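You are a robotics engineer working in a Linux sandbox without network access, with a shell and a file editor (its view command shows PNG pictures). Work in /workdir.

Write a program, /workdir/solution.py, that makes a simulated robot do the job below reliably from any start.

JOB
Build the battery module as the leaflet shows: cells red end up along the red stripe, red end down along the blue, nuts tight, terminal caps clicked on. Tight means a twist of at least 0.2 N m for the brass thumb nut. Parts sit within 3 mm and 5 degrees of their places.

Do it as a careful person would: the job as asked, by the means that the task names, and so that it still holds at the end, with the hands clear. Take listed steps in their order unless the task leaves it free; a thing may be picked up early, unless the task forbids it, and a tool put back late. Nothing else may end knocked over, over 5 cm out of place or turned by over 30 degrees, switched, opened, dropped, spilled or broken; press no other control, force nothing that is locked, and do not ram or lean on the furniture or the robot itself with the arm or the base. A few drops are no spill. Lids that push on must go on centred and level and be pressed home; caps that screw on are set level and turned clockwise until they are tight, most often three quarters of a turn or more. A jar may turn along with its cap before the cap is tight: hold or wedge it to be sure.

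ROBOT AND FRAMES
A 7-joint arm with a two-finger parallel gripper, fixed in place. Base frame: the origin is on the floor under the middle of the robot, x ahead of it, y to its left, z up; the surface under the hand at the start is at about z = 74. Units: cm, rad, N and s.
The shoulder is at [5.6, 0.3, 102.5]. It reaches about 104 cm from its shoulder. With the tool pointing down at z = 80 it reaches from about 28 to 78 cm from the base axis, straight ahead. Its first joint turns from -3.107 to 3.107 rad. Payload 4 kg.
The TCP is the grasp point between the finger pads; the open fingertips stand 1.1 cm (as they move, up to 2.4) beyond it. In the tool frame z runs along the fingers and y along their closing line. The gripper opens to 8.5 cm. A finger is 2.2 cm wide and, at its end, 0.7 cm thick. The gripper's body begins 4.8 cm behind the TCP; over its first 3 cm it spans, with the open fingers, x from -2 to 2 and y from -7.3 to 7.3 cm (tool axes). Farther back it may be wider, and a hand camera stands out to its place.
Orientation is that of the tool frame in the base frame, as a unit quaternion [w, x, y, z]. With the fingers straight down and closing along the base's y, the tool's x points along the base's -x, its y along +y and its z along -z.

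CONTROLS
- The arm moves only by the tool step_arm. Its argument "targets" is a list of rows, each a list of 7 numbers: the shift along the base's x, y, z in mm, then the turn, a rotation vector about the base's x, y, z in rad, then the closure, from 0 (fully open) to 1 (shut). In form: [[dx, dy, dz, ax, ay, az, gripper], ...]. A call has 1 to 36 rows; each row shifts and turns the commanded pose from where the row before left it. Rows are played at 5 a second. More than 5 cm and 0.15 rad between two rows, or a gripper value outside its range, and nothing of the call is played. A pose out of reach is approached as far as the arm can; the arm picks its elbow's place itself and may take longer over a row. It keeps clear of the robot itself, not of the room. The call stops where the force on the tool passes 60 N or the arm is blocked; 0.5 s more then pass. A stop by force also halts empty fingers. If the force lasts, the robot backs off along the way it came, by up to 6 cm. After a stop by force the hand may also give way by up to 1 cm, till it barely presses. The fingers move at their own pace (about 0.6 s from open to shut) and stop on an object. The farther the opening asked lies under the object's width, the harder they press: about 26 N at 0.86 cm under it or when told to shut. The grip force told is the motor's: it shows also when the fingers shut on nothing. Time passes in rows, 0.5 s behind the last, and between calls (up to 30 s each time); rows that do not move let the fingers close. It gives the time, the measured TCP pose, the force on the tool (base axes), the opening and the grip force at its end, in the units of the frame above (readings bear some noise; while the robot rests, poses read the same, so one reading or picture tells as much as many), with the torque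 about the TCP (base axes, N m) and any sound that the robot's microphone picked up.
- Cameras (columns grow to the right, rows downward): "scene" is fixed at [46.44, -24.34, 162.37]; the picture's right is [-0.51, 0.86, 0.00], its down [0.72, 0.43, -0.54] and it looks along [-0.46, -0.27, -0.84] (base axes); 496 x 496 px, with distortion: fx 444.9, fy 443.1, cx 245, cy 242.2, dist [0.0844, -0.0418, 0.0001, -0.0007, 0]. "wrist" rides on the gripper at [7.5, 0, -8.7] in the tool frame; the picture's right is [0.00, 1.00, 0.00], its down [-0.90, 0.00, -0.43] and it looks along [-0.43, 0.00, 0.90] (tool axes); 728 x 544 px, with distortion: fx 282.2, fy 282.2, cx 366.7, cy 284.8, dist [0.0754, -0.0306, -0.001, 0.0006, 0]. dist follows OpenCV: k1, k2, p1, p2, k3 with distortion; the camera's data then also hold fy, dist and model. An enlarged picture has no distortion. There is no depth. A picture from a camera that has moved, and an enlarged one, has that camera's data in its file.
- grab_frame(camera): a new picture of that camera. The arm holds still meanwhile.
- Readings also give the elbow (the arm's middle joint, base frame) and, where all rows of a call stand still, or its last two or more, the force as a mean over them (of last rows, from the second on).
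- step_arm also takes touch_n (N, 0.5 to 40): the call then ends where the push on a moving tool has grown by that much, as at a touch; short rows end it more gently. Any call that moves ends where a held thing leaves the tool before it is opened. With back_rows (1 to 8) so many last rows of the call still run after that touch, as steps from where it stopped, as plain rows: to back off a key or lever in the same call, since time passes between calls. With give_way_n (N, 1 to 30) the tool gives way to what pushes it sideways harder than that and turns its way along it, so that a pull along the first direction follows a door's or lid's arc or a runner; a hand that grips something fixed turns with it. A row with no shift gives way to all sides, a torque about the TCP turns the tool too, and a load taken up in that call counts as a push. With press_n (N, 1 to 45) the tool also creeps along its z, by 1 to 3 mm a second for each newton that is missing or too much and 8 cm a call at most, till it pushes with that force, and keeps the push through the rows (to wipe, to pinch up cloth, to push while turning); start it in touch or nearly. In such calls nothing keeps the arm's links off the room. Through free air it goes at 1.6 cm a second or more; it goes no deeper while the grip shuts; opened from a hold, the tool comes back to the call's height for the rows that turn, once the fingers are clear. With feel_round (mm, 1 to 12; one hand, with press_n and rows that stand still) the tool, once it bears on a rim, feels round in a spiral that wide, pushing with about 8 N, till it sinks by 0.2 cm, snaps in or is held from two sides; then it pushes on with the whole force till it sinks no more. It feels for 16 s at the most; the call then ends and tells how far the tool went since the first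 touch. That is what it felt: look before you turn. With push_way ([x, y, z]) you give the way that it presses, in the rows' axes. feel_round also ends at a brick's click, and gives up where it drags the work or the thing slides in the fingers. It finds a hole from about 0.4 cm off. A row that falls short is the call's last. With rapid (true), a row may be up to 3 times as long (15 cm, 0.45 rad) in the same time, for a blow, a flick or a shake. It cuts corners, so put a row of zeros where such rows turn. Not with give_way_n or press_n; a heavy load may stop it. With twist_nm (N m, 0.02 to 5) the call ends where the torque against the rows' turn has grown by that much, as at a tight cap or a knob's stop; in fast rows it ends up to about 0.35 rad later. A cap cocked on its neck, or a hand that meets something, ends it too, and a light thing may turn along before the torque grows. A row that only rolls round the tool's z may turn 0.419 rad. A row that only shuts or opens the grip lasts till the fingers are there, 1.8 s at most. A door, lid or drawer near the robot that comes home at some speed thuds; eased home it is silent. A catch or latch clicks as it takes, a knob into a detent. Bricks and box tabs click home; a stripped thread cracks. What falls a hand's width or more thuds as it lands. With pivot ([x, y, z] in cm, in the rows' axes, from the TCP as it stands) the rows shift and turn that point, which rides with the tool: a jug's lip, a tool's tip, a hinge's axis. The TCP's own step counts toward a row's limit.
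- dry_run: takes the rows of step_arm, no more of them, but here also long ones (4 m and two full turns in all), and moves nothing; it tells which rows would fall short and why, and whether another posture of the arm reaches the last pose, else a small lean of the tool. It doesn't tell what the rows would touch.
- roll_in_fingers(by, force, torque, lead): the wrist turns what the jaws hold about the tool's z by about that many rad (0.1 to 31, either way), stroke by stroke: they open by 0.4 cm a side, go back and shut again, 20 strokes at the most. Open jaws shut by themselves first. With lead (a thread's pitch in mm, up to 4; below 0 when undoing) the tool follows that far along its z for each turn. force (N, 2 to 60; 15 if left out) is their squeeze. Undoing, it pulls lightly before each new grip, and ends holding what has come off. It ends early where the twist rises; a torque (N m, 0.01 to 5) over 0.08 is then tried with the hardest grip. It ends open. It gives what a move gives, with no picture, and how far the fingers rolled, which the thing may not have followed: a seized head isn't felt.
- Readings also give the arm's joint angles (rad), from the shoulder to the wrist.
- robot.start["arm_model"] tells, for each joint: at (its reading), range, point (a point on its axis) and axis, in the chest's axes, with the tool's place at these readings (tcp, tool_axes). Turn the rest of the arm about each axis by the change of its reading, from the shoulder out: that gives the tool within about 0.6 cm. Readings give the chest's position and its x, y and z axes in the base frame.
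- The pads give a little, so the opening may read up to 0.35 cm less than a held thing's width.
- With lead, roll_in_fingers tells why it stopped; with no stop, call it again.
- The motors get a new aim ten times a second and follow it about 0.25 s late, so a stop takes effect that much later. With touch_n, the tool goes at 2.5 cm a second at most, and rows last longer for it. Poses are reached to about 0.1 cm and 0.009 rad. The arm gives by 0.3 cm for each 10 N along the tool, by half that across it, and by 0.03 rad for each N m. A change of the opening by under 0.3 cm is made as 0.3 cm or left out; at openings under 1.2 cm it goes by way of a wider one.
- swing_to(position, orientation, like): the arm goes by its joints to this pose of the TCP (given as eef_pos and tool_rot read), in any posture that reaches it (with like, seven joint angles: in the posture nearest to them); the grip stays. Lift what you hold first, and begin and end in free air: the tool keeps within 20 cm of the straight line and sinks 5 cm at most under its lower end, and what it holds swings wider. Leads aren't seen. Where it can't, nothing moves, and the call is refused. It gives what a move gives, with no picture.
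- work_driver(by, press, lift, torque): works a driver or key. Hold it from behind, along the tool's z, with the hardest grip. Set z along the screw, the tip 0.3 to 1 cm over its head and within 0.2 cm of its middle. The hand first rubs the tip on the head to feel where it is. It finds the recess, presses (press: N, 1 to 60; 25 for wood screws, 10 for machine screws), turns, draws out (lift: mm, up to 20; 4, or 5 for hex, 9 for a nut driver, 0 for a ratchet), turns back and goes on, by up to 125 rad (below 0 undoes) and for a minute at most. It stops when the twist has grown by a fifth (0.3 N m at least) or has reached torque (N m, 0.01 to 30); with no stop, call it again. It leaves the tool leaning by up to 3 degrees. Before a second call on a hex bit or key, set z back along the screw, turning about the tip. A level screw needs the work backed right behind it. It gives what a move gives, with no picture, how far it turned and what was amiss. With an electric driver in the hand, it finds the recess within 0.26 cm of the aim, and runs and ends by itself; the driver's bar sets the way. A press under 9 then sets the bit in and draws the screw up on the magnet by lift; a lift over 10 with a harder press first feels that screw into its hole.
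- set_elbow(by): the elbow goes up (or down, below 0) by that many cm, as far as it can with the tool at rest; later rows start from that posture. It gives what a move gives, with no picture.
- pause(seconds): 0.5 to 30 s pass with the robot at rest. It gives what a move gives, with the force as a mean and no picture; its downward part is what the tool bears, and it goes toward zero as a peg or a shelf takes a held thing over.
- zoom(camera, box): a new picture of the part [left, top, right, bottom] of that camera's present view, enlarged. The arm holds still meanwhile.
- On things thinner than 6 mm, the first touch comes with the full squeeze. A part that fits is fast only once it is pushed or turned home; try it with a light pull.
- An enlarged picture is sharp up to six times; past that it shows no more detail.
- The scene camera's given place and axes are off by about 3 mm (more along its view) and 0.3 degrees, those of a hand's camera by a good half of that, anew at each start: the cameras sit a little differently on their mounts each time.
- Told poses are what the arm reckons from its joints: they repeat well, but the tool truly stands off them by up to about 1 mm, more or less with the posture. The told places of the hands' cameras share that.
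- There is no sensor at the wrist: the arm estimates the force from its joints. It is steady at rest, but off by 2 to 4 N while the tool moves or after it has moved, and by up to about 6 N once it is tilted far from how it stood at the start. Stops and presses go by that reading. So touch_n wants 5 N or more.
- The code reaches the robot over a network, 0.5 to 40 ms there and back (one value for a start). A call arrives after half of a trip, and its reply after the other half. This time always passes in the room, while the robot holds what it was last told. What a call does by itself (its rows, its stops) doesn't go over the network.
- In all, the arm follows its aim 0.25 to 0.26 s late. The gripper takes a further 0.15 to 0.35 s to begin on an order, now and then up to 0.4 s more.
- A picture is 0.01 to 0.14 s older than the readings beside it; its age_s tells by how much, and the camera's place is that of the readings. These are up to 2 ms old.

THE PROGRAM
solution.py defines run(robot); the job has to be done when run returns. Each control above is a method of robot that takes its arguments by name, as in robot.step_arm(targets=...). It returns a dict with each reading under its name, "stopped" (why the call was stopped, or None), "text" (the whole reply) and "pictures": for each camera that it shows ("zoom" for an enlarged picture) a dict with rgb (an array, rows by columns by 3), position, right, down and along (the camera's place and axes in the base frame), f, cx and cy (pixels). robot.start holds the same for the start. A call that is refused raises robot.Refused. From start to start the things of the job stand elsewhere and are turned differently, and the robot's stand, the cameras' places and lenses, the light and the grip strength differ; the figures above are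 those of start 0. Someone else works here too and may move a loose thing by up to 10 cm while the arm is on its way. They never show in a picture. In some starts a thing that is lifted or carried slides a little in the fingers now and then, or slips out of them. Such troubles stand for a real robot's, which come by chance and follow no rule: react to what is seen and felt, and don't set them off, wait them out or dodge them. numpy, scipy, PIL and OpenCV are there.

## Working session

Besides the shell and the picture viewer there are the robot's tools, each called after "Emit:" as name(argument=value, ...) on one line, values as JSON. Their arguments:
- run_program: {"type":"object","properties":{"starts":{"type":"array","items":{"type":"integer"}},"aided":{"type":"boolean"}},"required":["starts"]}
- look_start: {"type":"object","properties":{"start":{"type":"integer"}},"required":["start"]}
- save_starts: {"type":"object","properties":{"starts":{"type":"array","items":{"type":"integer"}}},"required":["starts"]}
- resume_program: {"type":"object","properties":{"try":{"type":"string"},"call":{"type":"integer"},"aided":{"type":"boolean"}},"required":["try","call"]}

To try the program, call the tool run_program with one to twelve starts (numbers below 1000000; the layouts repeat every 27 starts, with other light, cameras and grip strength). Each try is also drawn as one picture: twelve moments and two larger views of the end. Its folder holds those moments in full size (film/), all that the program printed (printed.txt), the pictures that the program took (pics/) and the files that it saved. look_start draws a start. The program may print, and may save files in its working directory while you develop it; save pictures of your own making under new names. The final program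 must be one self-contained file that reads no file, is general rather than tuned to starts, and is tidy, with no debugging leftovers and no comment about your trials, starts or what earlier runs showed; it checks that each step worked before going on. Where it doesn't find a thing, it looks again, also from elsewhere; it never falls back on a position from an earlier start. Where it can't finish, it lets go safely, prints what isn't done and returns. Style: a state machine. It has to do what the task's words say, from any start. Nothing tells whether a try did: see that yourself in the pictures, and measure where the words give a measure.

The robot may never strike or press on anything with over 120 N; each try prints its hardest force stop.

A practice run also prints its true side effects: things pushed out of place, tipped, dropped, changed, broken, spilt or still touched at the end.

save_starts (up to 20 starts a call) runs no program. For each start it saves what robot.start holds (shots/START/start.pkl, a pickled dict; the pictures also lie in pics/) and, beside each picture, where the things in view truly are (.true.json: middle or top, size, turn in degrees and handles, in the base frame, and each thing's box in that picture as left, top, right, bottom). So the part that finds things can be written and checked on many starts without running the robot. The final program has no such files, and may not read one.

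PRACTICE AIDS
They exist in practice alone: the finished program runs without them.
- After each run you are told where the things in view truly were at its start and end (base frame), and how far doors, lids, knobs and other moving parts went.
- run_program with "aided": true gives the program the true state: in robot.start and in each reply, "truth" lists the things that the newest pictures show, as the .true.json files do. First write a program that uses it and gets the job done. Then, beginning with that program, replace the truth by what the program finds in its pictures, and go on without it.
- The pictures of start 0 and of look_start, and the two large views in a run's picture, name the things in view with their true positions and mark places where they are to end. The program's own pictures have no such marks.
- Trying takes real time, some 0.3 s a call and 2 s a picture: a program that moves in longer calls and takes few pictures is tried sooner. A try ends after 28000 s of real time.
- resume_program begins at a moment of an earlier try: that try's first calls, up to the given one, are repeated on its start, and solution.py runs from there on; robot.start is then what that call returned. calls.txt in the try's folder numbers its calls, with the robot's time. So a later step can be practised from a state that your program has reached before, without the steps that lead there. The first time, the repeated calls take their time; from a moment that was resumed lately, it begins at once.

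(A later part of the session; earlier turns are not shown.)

```bash
cd /workdir && grep -H "pinpoint" runs/019_start*/log.txt runs/023_start*/log.txt runs/02[012]_start*/log.txt | grep -E " (nut|red cap|black cap) " | sed -E 's#runs/([^/]+)/log.txt:.*pinpoint ([0-9]+) [0-9.]+s (nut|red cap|black cap) (.*)#\1:\2:\3 \4#' | cut -c1-150
```

```text
019_start13:411:nut ['[ 48.1  -41.19  74.55] askew True z[ 0. -0. -1.] x[ 1.   -0.01  0.  ] merit 2.24 sup 0.92']
019_start13:430:nut ['[ 36.44 -33.34  74.91] askew False z[-0.  0.  1.] x[ 1. -0.  0.] merit 2.26 sup 0.91']
019_start34:428:nut ['[ 41.44 -18.66  74.44] askew True z[-0.  0. -1.] x[ 0.49  0.87 -0.  ] merit 2.25 sup 0.92']
019_start34:447:nut ['[ 39.52 -31.8   74.54] askew True z[-0.02  0.02 -1.  ] x[-0.94 -0.33  0.01] merit 2.19 sup 0.89']
019_start34:466:nut ['[ 36.73 -27.68  75.35] askew True z[0.95 0.32 0.  ] x[-0.21  0.59  0.78] merit 2.22 sup 0.90']
019_start34:486:nut ['[ 42.03 -28.93  74.91] askew False z[0. 0. 1.] x[ 1. -0. -0.] merit 2.25 sup 0.85']
019_start54:397:red cap ['[-15.94 -30.91  74.68] askew False z[-0. -0.  1.] x[ 1. -0.  0.] merit 2.17 sup 0.75']
019_start62:412:red cap ['[ 29.11 -38.66  74.79] askew True z[-0.63  0.77 -0.03] x[-0.69 -0.55  0.46] merit 2.16 sup 0.83']
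019_start62:431:red cap ['[ 28.85 -39.19  74.72] askew True z[ 0.25  0.97 -0.03] x[-0.97  0.25  0.04] merit 2.01 sup 0.69']
019_start62:452:red cap ['[ 25.09 -41.91  74.68] askew False z[-0. -0.  1.] x[ 1. -0.  0.] merit 2.18 sup 0.76']
019_start62:484:black cap ['[ 43.74 -44.56  74.68] askew False z[ 0. -0.  1.] x[ 1. -0. -0.] merit 2.38 sup 0.96']
019_start64:454:red cap ['[ 28.29 -46.62  74.68] askew False z[ 0. -0.  1.] x[ 1. -0. -0.] merit 2.36 sup 0.94']
023_start82:457:nut ['[41.55  1.89 74.91] askew False z[-0.  0.  1.] x[ 1. -0.  0.] merit 2.32 sup 0.89']
023_start82:524:red cap ['[ 55.98 -30.27  74.77] askew True z[-0.43 -0.9  -0.01] x[-0.86  0.4   0.32] merit 2.17 sup 0.85']
023_start82:542:red cap ['[ 51.11 -29.1   74.68] askew False z[-0. -0.  1.] x[ 1. -0.  0.] merit 2.19 sup 0.77']
023_start83:432:nut ['[ 11.46 -51.26  74.72] askew True z[0.01 0.   1.  ] x[ 1.    0.07 -0.01] merit 2.02 sup 0.69']
023_start83:451:nut ['[ 10.82 -50.95  74.58] askew True z[ 0.01  0.06 -1.  ] x[ 0.77 -0.64 -0.03] merit 2.10 sup 0.81']
023_start83:456:nut ['[ 10.8  -50.95  74.54] askew True z[-0.02  0.   -1.  ] x[-0.83 -0.55  0.01] merit 1.99 sup 0.72']
023_start83:475:nut ['[ 11.15 -50.91  75.3 ] askew True z[ 0.94  0.34 -0.02] x[ 0.24 -0.72 -0.65] merit 1.91 sup 0.69']
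023_start83:496:nut ['[ 15.12 -53.99  74.91] askew False z[0. 0. 1.] x[ 1. -0. -0.] merit 2.29 sup 0.91']
023_start83:499:nut ['[ 47.48 -39.33  74.91] askew False z[0. 0. 1.] x[ 1. -0. -0.] merit 2.36 sup 0.93']
023_start85:361:nut ['[ 35.32 -42.93  74.76] askew True z[0.   0.01 1.  ] x[ 0.73  0.69 -0.01] merit 2.14 sup 0.82']
023_start85:380:nut ['[ 34.9  -34.96  74.9 ] askew False z[-0. -0.  1.] x[1. 0. 0.] merit 1.95 sup 0.57']
023_start85:435:nut ['[ 36.34 -59.5   84.77] askew True z[-0. -0.  1.] x[ 0.9  -0.44 -0.  ] merit 2.14 sup 0.81']
023_start85:454:nut ['[ 25.1  -40.15  74.91] askew False z[-0. -0.  1.] x[ 1. -0.  0.] merit 2.17 sup 0.85']
023_start87:434:nut ['[ 54.96 -38.55  84.36] askew True z[-0.56  0.83 -0.03] x[0.73 0.51 0.46] merit 2.00 sup 0.77']
023_start87:453:nut ['[ 44.95 -20.9   74.91] askew False z[0. 0. 1.] x[ 1. -0. -0.] merit 2.25 sup 0.82']
023_start87:490:nut ['[ 47.45 -52.54  84.77] askew True z[-0.01  0.01  1.  ] x[-0.32  0.95 -0.01] merit 2.18 sup 0.85']
023_start87:509:nut ['[ 25.96 -50.85  74.91] askew False z[-0.  0.  1.] x[ 1. -0.  0.] merit 2.35 sup 0.93']
023_start88:487:red cap ['[ 58.53 -19.15  83.8 ] askew True z[ 0.01 -0.05  1.  ] x[ 0.92 -0.4  -0.03] merit 2.27 sup 0.95']
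023_start88:506:red cap ['[ 47.01 -30.11  74.68] askew False z[ 0. -0.  1.] x[ 1. -0. -0.] merit 2.14 sup 0.72']
023_start92:436:nut ['[ 43.97 -31.35  74.91] askew False z[0. 0. 1.] x[ 1. -0. -0.] merit 2.34 sup 0.91']
023_start93:325:nut ['[43.75  5.24 75.23] askew True z[-0.49 -0.87 -0.02] x[-0.24  0.12  0.96] merit 1.79 sup 0.78']
023_start93:344:nut ['[44.01 26.9  74.91] askew False z[0. 0. 1.] x[ 1. -0. -0.] merit 2.04 sup 0.68']
```

```bash
cd /workdir && L=$(grep -H "pinpoint" runs/019_start*/log.txt runs/023_start*/log.txt | grep -E " (nut|red cap|black cap) " | sed -E 's#runs/([^/]+)/log.txt:.*pinpoint ([0-9]+) [0-9.]+s (nut|red cap|black cap) (.*)#\1:\2:\3#' | tr ' ' '_' | tr '\n' ' '); time python dev/t_pins.py $L | cut -c1-140
```

```text
019_start13:411:nut 15s [ 48.1 -41.2  74.9] z[-0.  0.  1.] x[ 1. -0.  0.] askew False m 2.24 sup 0.81
019_start13:430:nut 14s [ 36.4 -33.3  74.9] z[-0.  0.  1.] x[ 1. -0.  0.] askew False m 2.28 sup 0.92
019_start34:428:nut 12s [ 41.5 -18.7  74.9] z[0. 0. 1.] x[ 1. -0. -0.] askew False m 2.26 sup 0.83
019_start34:447:nut 16s [ 39.5 -31.8  74.5] z[-0.02  0.07 -1.  ] x[ 1.   -0.07 -0.03] askew True m 1.93 sup 0.62
019_start34:466:nut 17s [ 36.8 -27.7  75.2] z[ 0.95  0.31 -0.01] x[ 0.29 -0.9  -0.32] askew True m 1.85 sup 0.52
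019_start34:486:nut 15s [ 42.  -28.9  74.9] z[0. 0. 1.] x[ 1. -0. -0.] askew False m 2.25 sup 0.86
019_start54:397:red_cap 12s [-15.9 -30.9  74.7] z[-0. -0.  1.] x[ 1. -0.  0.] askew False m 2.17 sup 0.75
019_start62:412:red_cap 12s [ 29.1 -38.7  74.8] z[-0.63  0.78 -0.03] x[0.74 0.61 0.28] askew True m 2.16 sup 0.84
019_start62:431:red_cap 12s [ 28.8 -39.2  74.7] z[ 0.25  0.97 -0.03] x[-0.01 -0.02 -1.  ] askew True m 2.01 sup 0.69
019_start62:452:red_cap 13s [ 25.1 -41.9  74.7] z[-0. -0.  1.] x[ 1. -0.  0.] askew False m 2.18 sup 0.76
019_start62:484:black_cap 11s [ 43.7 -44.6  74.7] z[ 0. -0.  1.] x[ 1. -0. -0.] askew False m 2.38 sup 0.96
019_start64:454:red_cap 11s [ 28.3 -46.6  74.7] z[ 0. -0.  1.] x[ 1. -0. -0.] askew False m 2.36 sup 0.94
023_start82:457:nut 13s [41.5  1.9 74.9] z[0. 0. 1.] x[ 1. -0. -0.] askew False m 2.35 sup 0.92
023_start82:524:red_cap 11s [ 56.  -30.3  74.8] z[-0.43 -0.9  -0.01] x[ 0.86 -0.41 -0.3 ] askew True m 2.18 sup 0.87
023_start82:542:red_cap 16s [ 51.1 -29.1  74.7] z[-0. -0.  1.] x[ 1. -0.  0.] askew False m 2.19 sup 0.77
023_start83:432:nut 17s [ 11.5 -51.3  74.5] z[-0.01 -0.01 -1.  ] x[-0.97 -0.24  0.01] askew True m 2.14 sup 0.81
023_start83:451:nut 18s [ 10.8 -50.9  74.5] z[ 0.01  0.02 -1.  ] x[ 0.74 -0.68 -0.01] askew True m 1.97 sup 0.66
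023_start83:456:nut 19s [ 10.8 -50.9  74.5] z[-0.03  0.   -1.  ] x[-0.65  0.76  0.02] askew True m 1.97 sup 0.72
023_start83:475:nut 19s [ 11.2 -50.9  75.3] z[ 0.93  0.36 -0.02] x[-0.36  0.93 -0.09] askew True m 1.93 sup 0.67
023_start83:496:nut 16s [ 15.1 -54.   74.9] z[0. 0. 1.] x[ 1. -0. -0.] askew False m 2.29 sup 0.91
023_start83:499:nut 14s [ 47.5 -39.3  74.9] z[0. 0. 1.] x[ 1. -0. -0.] askew False m 2.36 sup 0.93
023_start85:361:nut 18s [ 35.3 -42.9  74.5] z[-0.   -0.01 -1.  ] x[ 0.45 -0.89  0.01] askew True m 2.15 sup 0.83
023_start85:380:nut 18s [ 34.9 -35.   74.9] z[ 0.  0. -1.] x[1. 0. 0.] askew True m 1.96 sup 0.58
023_start85:435:nut 18s [ 36.3 -59.5  84.8] z[ 0.   -0.01  1.  ] x[ 1.    0.03 -0.  ] askew True m 2.14 sup 0.81
023_start85:454:nut 15s [ 25.1 -40.2  74.9] z[-0.  0.  1.] x[ 1. -0.  0.] askew False m 2.16 sup 0.84
023_start87:434:nut 18s [ 55.  -38.5  84.4] z[-0.56  0.83 -0.03] x[-0.74 -0.48  0.47] askew True m 2.06 sup 0.79
023_start87:453:nut 12s [ 45.  -20.9  74.9] z[0. 0. 1.] x[ 1. -0. -0.] askew False m 2.25 sup 0.82
023_start87:490:nut 16s [ 47.4 -52.5  84.7] z[-0.01  0.    1.  ] x[-0.93 -0.36 -0.01] askew True m 2.18 sup 0.85
023_start87:509:nut 14s [ 26.  -50.9  74.9] z[-0.  0.  1.] x[ 1. -0.  0.] askew False m 2.35 sup 0.93
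023_start88:487:red_cap 13s [ 58.5 -19.2  83.8] z[ 0.01 -0.05  1.  ] x[-0.38 -0.92 -0.05] askew True m 2.27 sup 0.94
023_start88:506:red_cap 12s [ 47.  -30.1  74.7] z[ 0. -0.  1.] x[ 1. -0. -0.] askew False m 2.14 sup 0.72
023_start92:436:nut 11s [ 44.  -31.4  74.9] z[0. 0. 1.] x[ 1. -0. -0.] askew False m 2.34 sup 0.92
023_start93:325:nut 16s [43.7  5.2 75.2] z[-0.49 -0.87 -0.02] x[-0.81  0.47 -0.34] askew True m 1.86 sup 0.76
023_start93:344:nut 11s [44.  26.9 74.9] z[0. 0. 1.] x[ 1. -0. -0.] askew False m 2.05 sup 0.69
real	4m22.625s
user	8m36.223s
sys	0m0.567s
```

View /workdir/out/m.png

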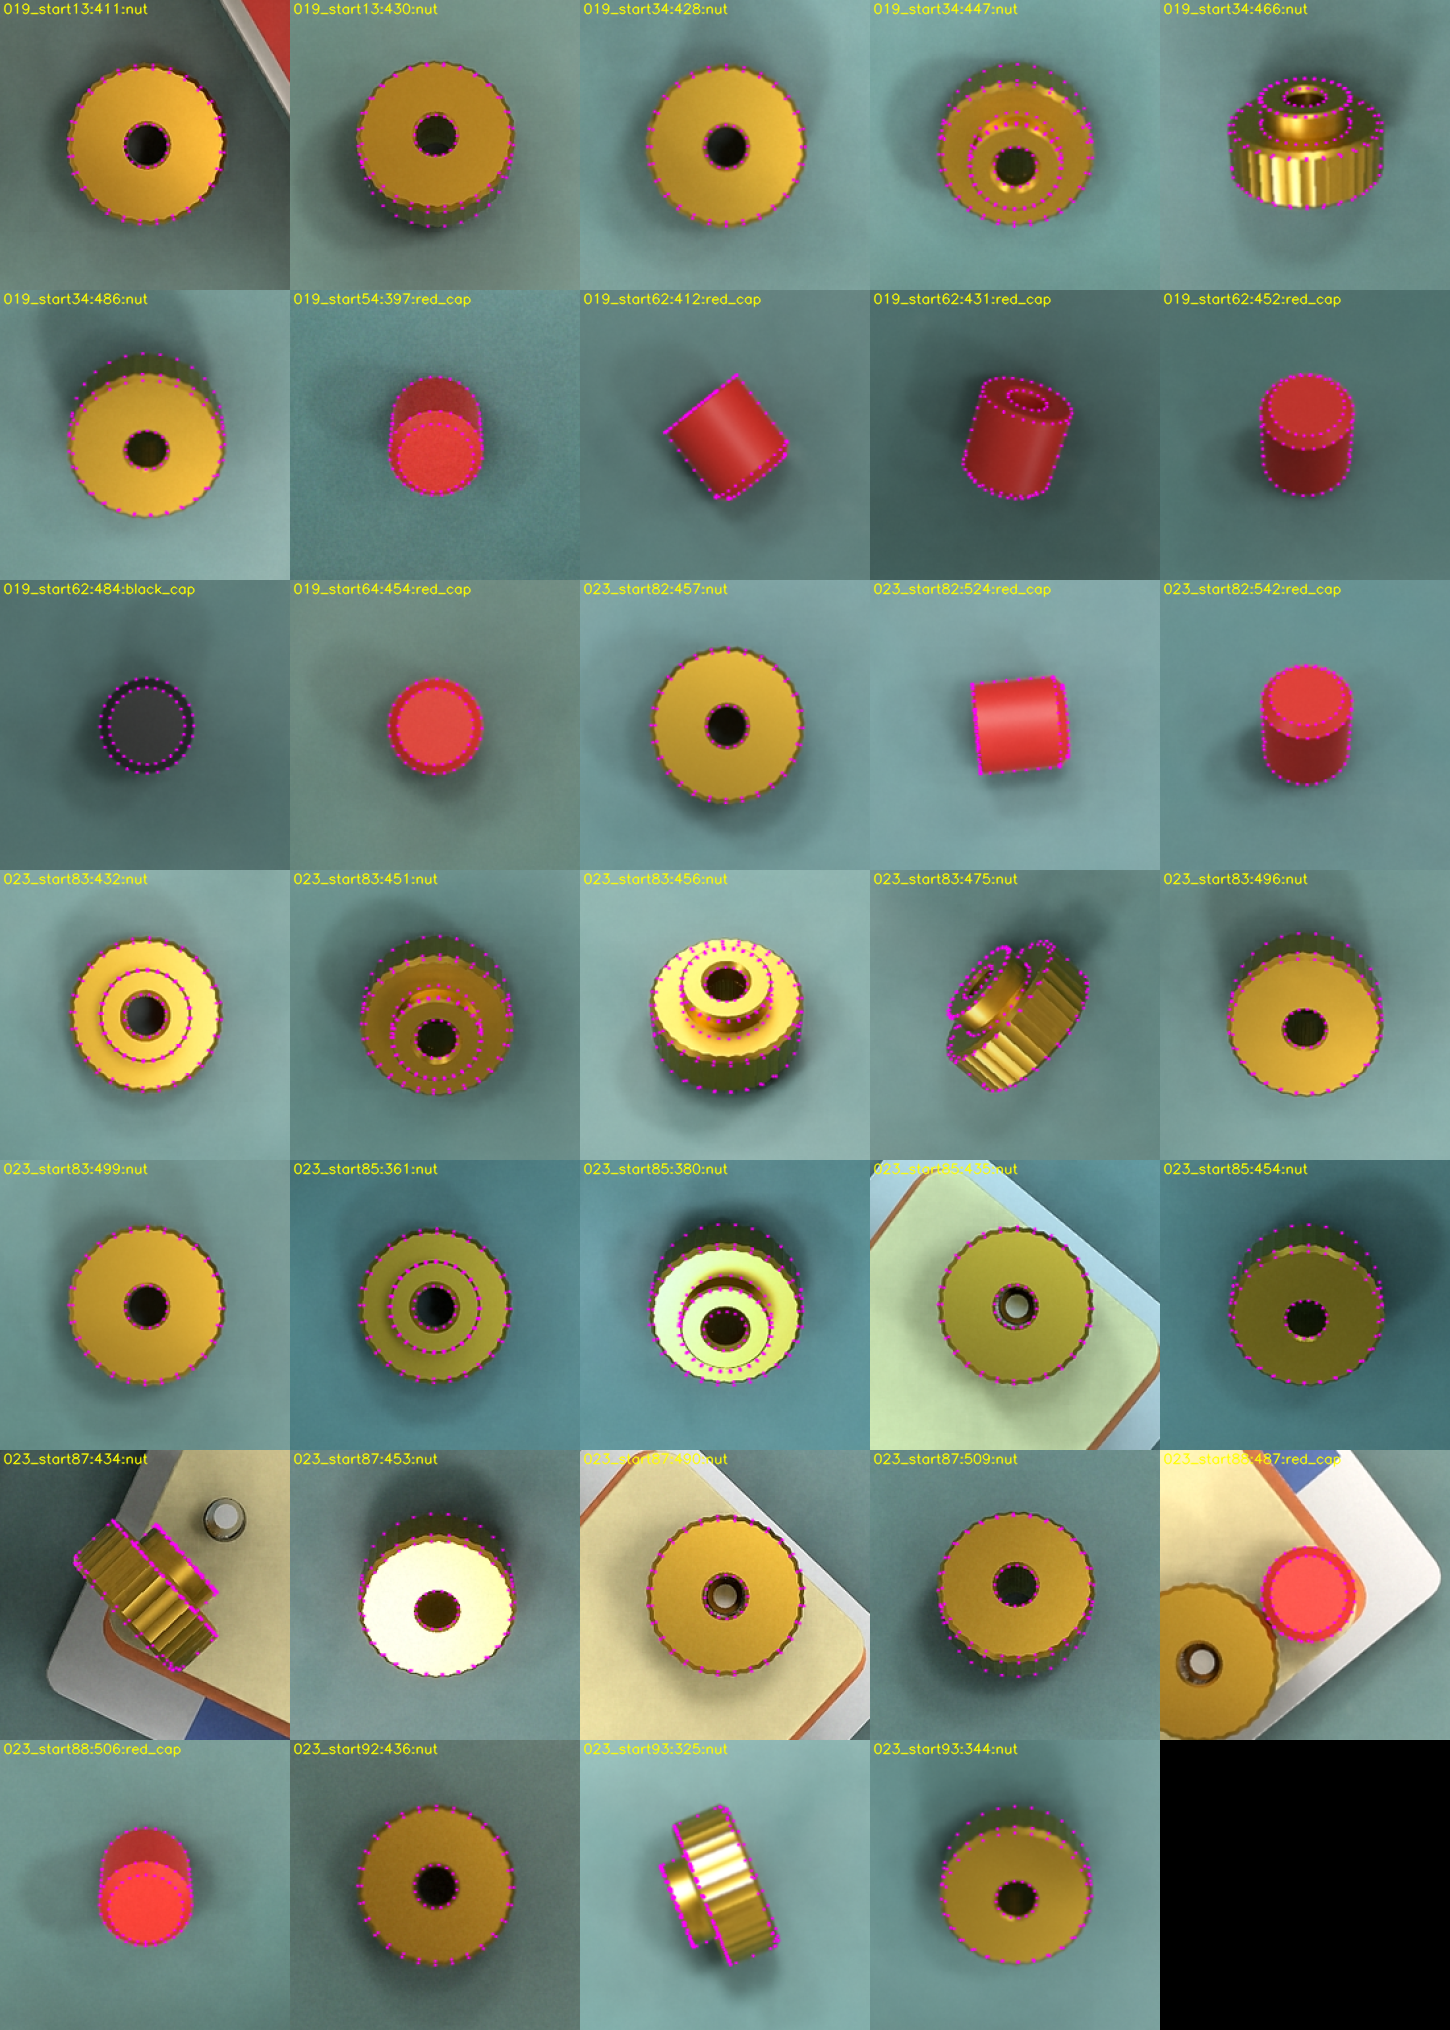

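```bash
cd /workdir && grep -h "roll_in_fingers" runs/0{13,19,23}_start*/log.txt | sed -E "s/.*'force': ([0-9]+).*j37 [-0-9.]+ [-0-9.]+ (.*)/F\1 \2/" | sed -E 's/[0-9]+\.[0-9]+/N/g' | sort | uniq -c | sort -rn | head -20; grep -h "roll_in_fingers" runs/02[456]_start89/log.txt | cut -c1-260 | head -30; for r in 81 84 89; do grep -h "roll_in_fingers" runs/023_start$r/log.txt | cut -c1-280 | head -8; echo; done
```

```text
     59 F15   {'fingers rolled': N, 'strokes': 6} 
     51 F15   {'fingers rolled': N, 'strokes': 5} 
     11 F30 the twist at the wrist rose to the torque asked for  {'fingers rolled': N, 'strokes': 7} 
      9 F15 the twist at the wrist rose to the torque asked for  {'fingers rolled': N, 'strokes': 7} 
      7 F30   {'fingers rolled': N, 'strokes': 6} 
      6 F30 the twist at the wrist rose to the torque asked for  {'fingers rolled': N, 'strokes': 5} 
      5 F30 the twist at the wrist rose to the torque asked for  {'fingers rolled': N, 'strokes': 6} 
      5 F15 the twist at the wrist rose to the torque asked for  {'fingers rolled': N, 'strokes': 8} 
      4 F30 the twist at the wrist rose to the torque asked for  {'fingers rolled': N, 'strokes': 4} 
      4 F30 the twist at the wrist rose to the torque asked for  {'fingers rolled': N, 'strokes': 2} 
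      4 F30 it turns too hard, or the strokes slip, at about N N m  {'fingers rolled': N, 'strokes': 5} 
      4 F30 it turns too hard, or the strokes slip, at about N N m  {'fingers rolled': N, 'strokes': 4} 
      4 F30   {'fingers rolled': N, 'strokes': 5} 
      3 F30   {'fingers rolled': N, 'strokes': 8} 
      3 F30   {'fingers rolled': N, 'strokes': 7} 
      2 F15 the twist at the wrist rose to the torque asked for  {'fingers rolled': N, 'strokes': 6} 
      2 F15 the twist at the wrist rose to the torque asked for  {'fingers rolled': N, 'strokes': 5} 
      1 F30 the grip shut on nothing  {'fingers rolled': N, 'strokes': 3} 
      1 F30   {'fingers rolled': N, 'strokes': 9} 
      1 F15 the grip shut on nothing  {'fingers rolled': N, 'strokes': 6} 
[365 647s]   roll_in_fingers {'by': 27.0, 'force': 15, 'lead': 1.0} p [-1.92, -65.7, 86.16] F [1.0, -0.5, 1.4] w 3.84 j37 0.8 -2.8   {'fingers rolled': 14.486, 'strokes': 6} 
[366 708s]   roll_in_fingers {'by': 12.514, 'force': 15, 'lead': 1.0} p [-1.92, -65.68, 85.96] F [-0.2, -0.1, 1.1] w 3.79 j37 0.2 0.1   {'fingers rolled': 12.514, 'strokes': 6} 
[390 814s]   roll_in_fingers {'by': 27.0, 'force': 15, 'lead': 1.0} p [13.28, -66.07, 86.01] F [0.8, -0.8, 1.1] w 3.89 j37 0.7 -2.7   {'fingers rolled': 16.755, 'strokes': 6} 
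[391 878s]   roll_in_fingers {'by': 10.245000000000001, 'force': 15, 'lead': 1.0} p [13.27, -66.07, 85.76] F [0.3, -0.4, 0.8] w 3.89 j37 0.3 -0.6   {'fingers rolled': 10.245, 'strokes': 5} 
[405 951s]   roll_in_fingers {'by': 15.0, 'force': 30, 'lead': 1.0, 'torque': 0.32} p [13.27, -66.07, 85.51] F [-0.6, 0.5, -0.1] w 3.89 j37 0.6 -2.1 the twist at the wrist rose to the torque asked for  {'fingers rolled': 13.317, 'strokes': 6} 
[418 1028s]   roll_in_fingers {'by': 15.0, 'force': 30, 'lead': 1.0, 'torque': 0.32} p [-1.93, -65.75, 85.76] F [-0.4, 1.1, 0.4] w 3.79 j37 0.2 0.0 the twist at the wrist rose to the torque asked for  {'fingers rolled': 8.151, 'strokes': 6} 

[359 598s]   roll_in_fingers {'by': 27.0, 'force': 15, 'lead': 1.0} p [54.16, -41.45, 86.03] F [-1.2, -0.1, 1.1] w 3.92 j37 0.8 -2.9   {'fingers rolled': 16.93, 'strokes': 6} 
[360 662s]   roll_in_fingers {'by': 10.07, 'force': 15, 'lead': 1.0} p [54.05, -41.39, 85.97] F [-0.9, 1.6, -0.3] w 3.92 j37 0.2 -0.6   {'fingers rolled': 10.071, 'strokes': 5} 
[382 745s]   roll_in_fingers {'by': 27.0, 'force': 15, 'lead': 1.0} p [42.71, -51.5, 86.11] F [-1.9, 0.8, 1.0] w 3.92 j37 0.8 -2.8   {'fingers rolled': 14.486, 'strokes': 6} 
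[383 806s]   roll_in_fingers {'by': 12.514, 'force': 15, 'lead': 1.0} p [42.74, -51.46, 85.89] F [-1.4, 0.0, 1.0] w 3.79 j37 0.8 -2.7   {'fingers rolled': 12.514, 'strokes': 5} 
[395 879s]   roll_in_fingers {'by': 15.0, 'force': 30, 'lead': 1.0, 'torque': 0.32} p [42.77, -51.46, 85.5] F [-1.1, 0.5, 0.1] w 3.77 j37 0.4 -1.2 the twist at the wrist rose to the torque asked for  {'fingers rolled': 12.898, 'strokes': 7} 
[408 970s]   roll_in_fingers {'by': 15.0, 'force': 30, 'lead': 1.0, 'torque': 0.32} p [54.07, -41.41, 85.63] F [-0.6, 0.2, 1.1] w 3.88 j37 0.2 -0.7 it turns too hard, or the strokes slip, at about 0.27 N m  {'fingers rolled': 7.453, 'strokes': 5} 

[383 674s]   roll_in_fingers {'by': 27.0, 'force': 15, 'lead': 1.0} p [55.19, -4.85, 85.99] F [-0.6, -0.6, 0.4] w 3.8 j37 1.0 -3.0   {'fingers rolled': 17.279, 'strokes': 6} 
[384 738s]   roll_in_fingers {'by': 9.721, 'force': 15, 'lead': 1.0} p [55.22, -4.88, 85.9] F [-1.0, 0.0, -1.9] w 3.8 j37 0.2 -0.6   {'fingers rolled': 9.721, 'strokes': 5} 
[409 823s]   roll_in_fingers {'by': 27.0, 'force': 15, 'lead': 1.0} p [51.09, -19.55, 86.19] F [-0.4, -0.4, -1.5] w 3.93 j37 1.0 -3.0   {'fingers rolled': 15.01, 'strokes': 6} 
[410 884s]   roll_in_fingers {'by': 11.99, 'force': 15, 'lead': 1.0} p [51.07, -19.51, 86.12] F [-0.2, -1.2, -0.2] w 3.89 j37 0.9 -2.5   {'fingers rolled': 11.99, 'strokes': 5} 
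[424 959s]   roll_in_fingers {'by': 15.0, 'force': 30, 'lead': 1.0, 'torque': 0.32} p [51.13, -19.54, 85.51] F [-2.1, 0.1, -0.3] w 3.89 j37 0.6 -1.7   {'fingers rolled': 13.945, 'strokes': 7} 
[425 1033s]   roll_in_fingers {'by': 15.0, 'force': 30, 'lead': 1.0, 'torque': 0.32} p [51.16, -19.57, 85.51] F [-1.2, -1.2, -1.2] w 3.76 j37 1.0 -3.0   {'fingers rolled': 14.137, 'strokes': 6} 
[426 1107s]   roll_in_fingers {'by': 15.0, 'force': 30, 'lead': 1.0, 'torque': 0.32} p [51.16, -19.59, 85.48] F [-0.8, 0.7, -0.5] w 3.8 j37 1.0 -2.9   {'fingers rolled': 9.442, 'strokes': 6} 
[439 1186s]   roll_in_fingers {'by': 15.0, 'force': 30, 'lead': 1.0, 'torque': 0.32} p [51.08, -19.55, 85.84] F [-0.9, 0.7, -1.8] w 3.93 j37 1.0 -3.0   {'fingers rolled': 8.744, 'strokes': 9} 
grep: runs/02[456]_start89/log.txt: No such file or directory
```

```bash
cd /workdir && for r in 024 025 026; do echo == $r; cat runs/${r}_start89/printed.txt | cut -c1-330 | head -24; done
```

```text
== 024
[{'name': 'brass thumb nut', 'centre': [55.2, -4.8, 83.9], 'size': [2.6, 2.5, 1.4], 'yaw': 24.0, 'tilt': 0, 'foot_top_z': [83.2, 84.6]}]
time_s: 1029.8
eef_pos: [51.14, -19.54, 85.52]
tool_rot: [0.005, -0.497, 0.868, -0.001]
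ft_force: [-1.2, -0.4, -0.4]
mean force: [-1.3, -0.37, -0.53]
moment: [0.03, -0.11, -0.05]
grip_width: 3.89
finger_force: 0.0
joint angles: [-0.089, 0.665, 0.518, 1.648, -0.401, 0.929, -1.344]
elbow: [32.09, -3.0, 135.4]
chest position: [0.0, 0.01, 102.48]
chest axes: [[1.0, 0.0, 0.0], [0.0, 1.0, 0.0], [0.0, 0.0, 1.0]]
fingers rolled: 12.881
strokes: 7
stopped: the twist at the wrist rose to the torque asked for
[{'name': 'brass thumb nut', 'centre': [55.2, -4.8, 83.9], 'size': [2.6, 2.5, 1.4], 'yaw': 24.0, 'tilt': 0, 'foot_top_z': [83.2, 84.6]}]
time_s: 1101.7
eef_pos: [51.05, -19.53, 85.49]
tool_rot: [0.009, 0.417, 0.909, 0.002]
ft_force: [-1.5, -0.4, -0.8]
mean force: [-1.7, -0.17, -0.26]
moment: [-0.03, -0.23, 0.02]
grip_width: 3.97
== 025
[('modul', [53.2, -12.2, 79.0], 74.0, 0), ('clamp', [53.2, -12.1, 82.7], -106.0, 0), ('brass', [55.2, -4.8, 83.9], 24.0, 0), ('brass', [51.2, -19.5, 83.9], -43.0, 0)]
([51.14, -19.52, 85.51], [-0.26, -0.1, -0.02], [-0.7, 1.3, -1.5], 3.84, 0.1, [0.5, -1.29], 12.985, 7, 'the twist at the wrist rose to the torque asked for')
[('modul', [53.2, -12.2, 79.0], 74.0, 0), ('clamp', [53.2, -12.2, 82.7], -106.0, 1), ('brass', [55.2, -4.9, 83.9], 24.0, 0), ('brass', [51.2, -19.5, 83.7], -71.0, 0)]
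shut ([51.14, -19.52, 85.52], [-0.26, -0.1, 0.01], [-0.8, 1.4, -1.2], 2.56, 20.8, [0.5, -1.29], None, None, None)
   [-0.2, -0.02, 0.22] 21.1 2.56 -1.316
   [-0.02, -0.16, 0.16] 21.0 2.56 -1.349
   [-0.05, -0.15, 0.19] 20.6 2.6 -1.382
   [-0.05, -0.13, 0.17] 20.1 2.6 -1.415
   [-0.1, -0.03, 0.08] 20.7 2.6 -1.45
   [-0.1, -0.01, 0.13] 20.4 2.6 -1.482
   [-0.18, 0.02, 0.13] 21.0 2.56 -1.517
   [-0.15, -0.16, 0.13] 20.9 2.56 -1.555
open ([51.14, -19.54, 85.52], [-0.11, -0.14, 0.09], [-0.5, -0.2, -1.2], 3.84, 0.1, [0.59, -1.56], None, None, None)
[('modul', [53.2, -12.2, 79.0], 74.0, 0), ('clamp', [53.2, -12.2, 82.7], -106.0, 1), ('brass', [55.2, -4.9, 83.9], 24.0, 0), ('brass', [51.2, -19.5, 83.7], -72.0, 0)]
([51.1, -19.54, 85.51], [-0.17, -0.17, 0.11], [-1.1, 0.5, -1.4], 3.89, 0.2, [0.36, -0.83], 2.059, 5, 'the twist at the wrist rose to the torque asked for')
[('modul', [53.2, -12.2, 79.0], 74.0, 0), ('clamp', [53.2, -12.2, 82.7], -106.0, 1), ('brass', [55.2, -4.9, 83.9], 24.0, 0), ('brass', [51.1, -19.5, 83.7], -74.0, 0)]
([51.03, -19.63, 85.54], [0.11, -0.23, 0.04], [-1.3, -0.9, 0.6], 3.89, 0.0, [0.61, -1.59], 3.002, 3, None)
[('modul', [53.2, -12.2, 79.0], 74.0, 0), ('clamp', [53.2, -12.2, 82.7], -106.0, 1), ('brass', [55.2, -4.9, 83.9], 24.0, 0), ('brass', [51.1, -19.5, 83.7], -75.0, 0)]
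== 026
(85.56, -0.02, 3.89, 0.0, [0.86, -2.49], 11.292, 5, None) (83.8, 27.0)
(85.59, 0.06, 3.84, 0.1, [-0.09, 0.53], None, None, None)
shut (85.63, 0.02, 2.6, 20.6, [-0.09, 0.53], None, None, None) (83.9, 24.0)
0 (0.12, 2.6, 21.2) (83.9, 24.0)
1 (0.1, 2.6, 21.1) (83.9, 24.0)
2 (0.0, 2.6, 20.4) (83.9, 24.0)
3 (0.06, 2.6, 20.8) (83.9, 24.0)
4 (0.03, 2.6, 20.8) (83.9, 24.0)
5 (0.11, 2.6, 21.1) (83.9, 24.0)
6 (0.0, 2.6, 21.0) (83.9, 24.0)
7 (0.08, 2.6, 20.7) (83.9, 24.0)
8 (0.08, 2.6, 20.8) (83.9, 24.0)
9 (0.14, 2.6, 21.2) (83.9, 24.0)
10 (0.08, 2.6, 21.0) (83.9, 24.0)
11 (0.04, 2.6, 20.6) (83.9, 24.0)
12 (0.1, 2.6, 21.0) (83.9, 24.0)
13 (0.15, 2.6, 20.7) (83.9, 24.0)
14 (0.13, 2.6, 20.8) (83.7, -49.0)
15 (0.14, 2.6, 20.9) (83.7, -50.0)
16 (0.09, 2.56, 20.8) (83.7, -50.0)
17 (0.07, 2.52, 20.9) (83.7, -50.0)
18 (0.18, 2.48, 20.9) (83.7, -52.0)
19 (0.14, 2.48, 20.8) (83.7, -56.0)
20 (0.24, 2.48, 20.6) (83.7, -61.0)
```

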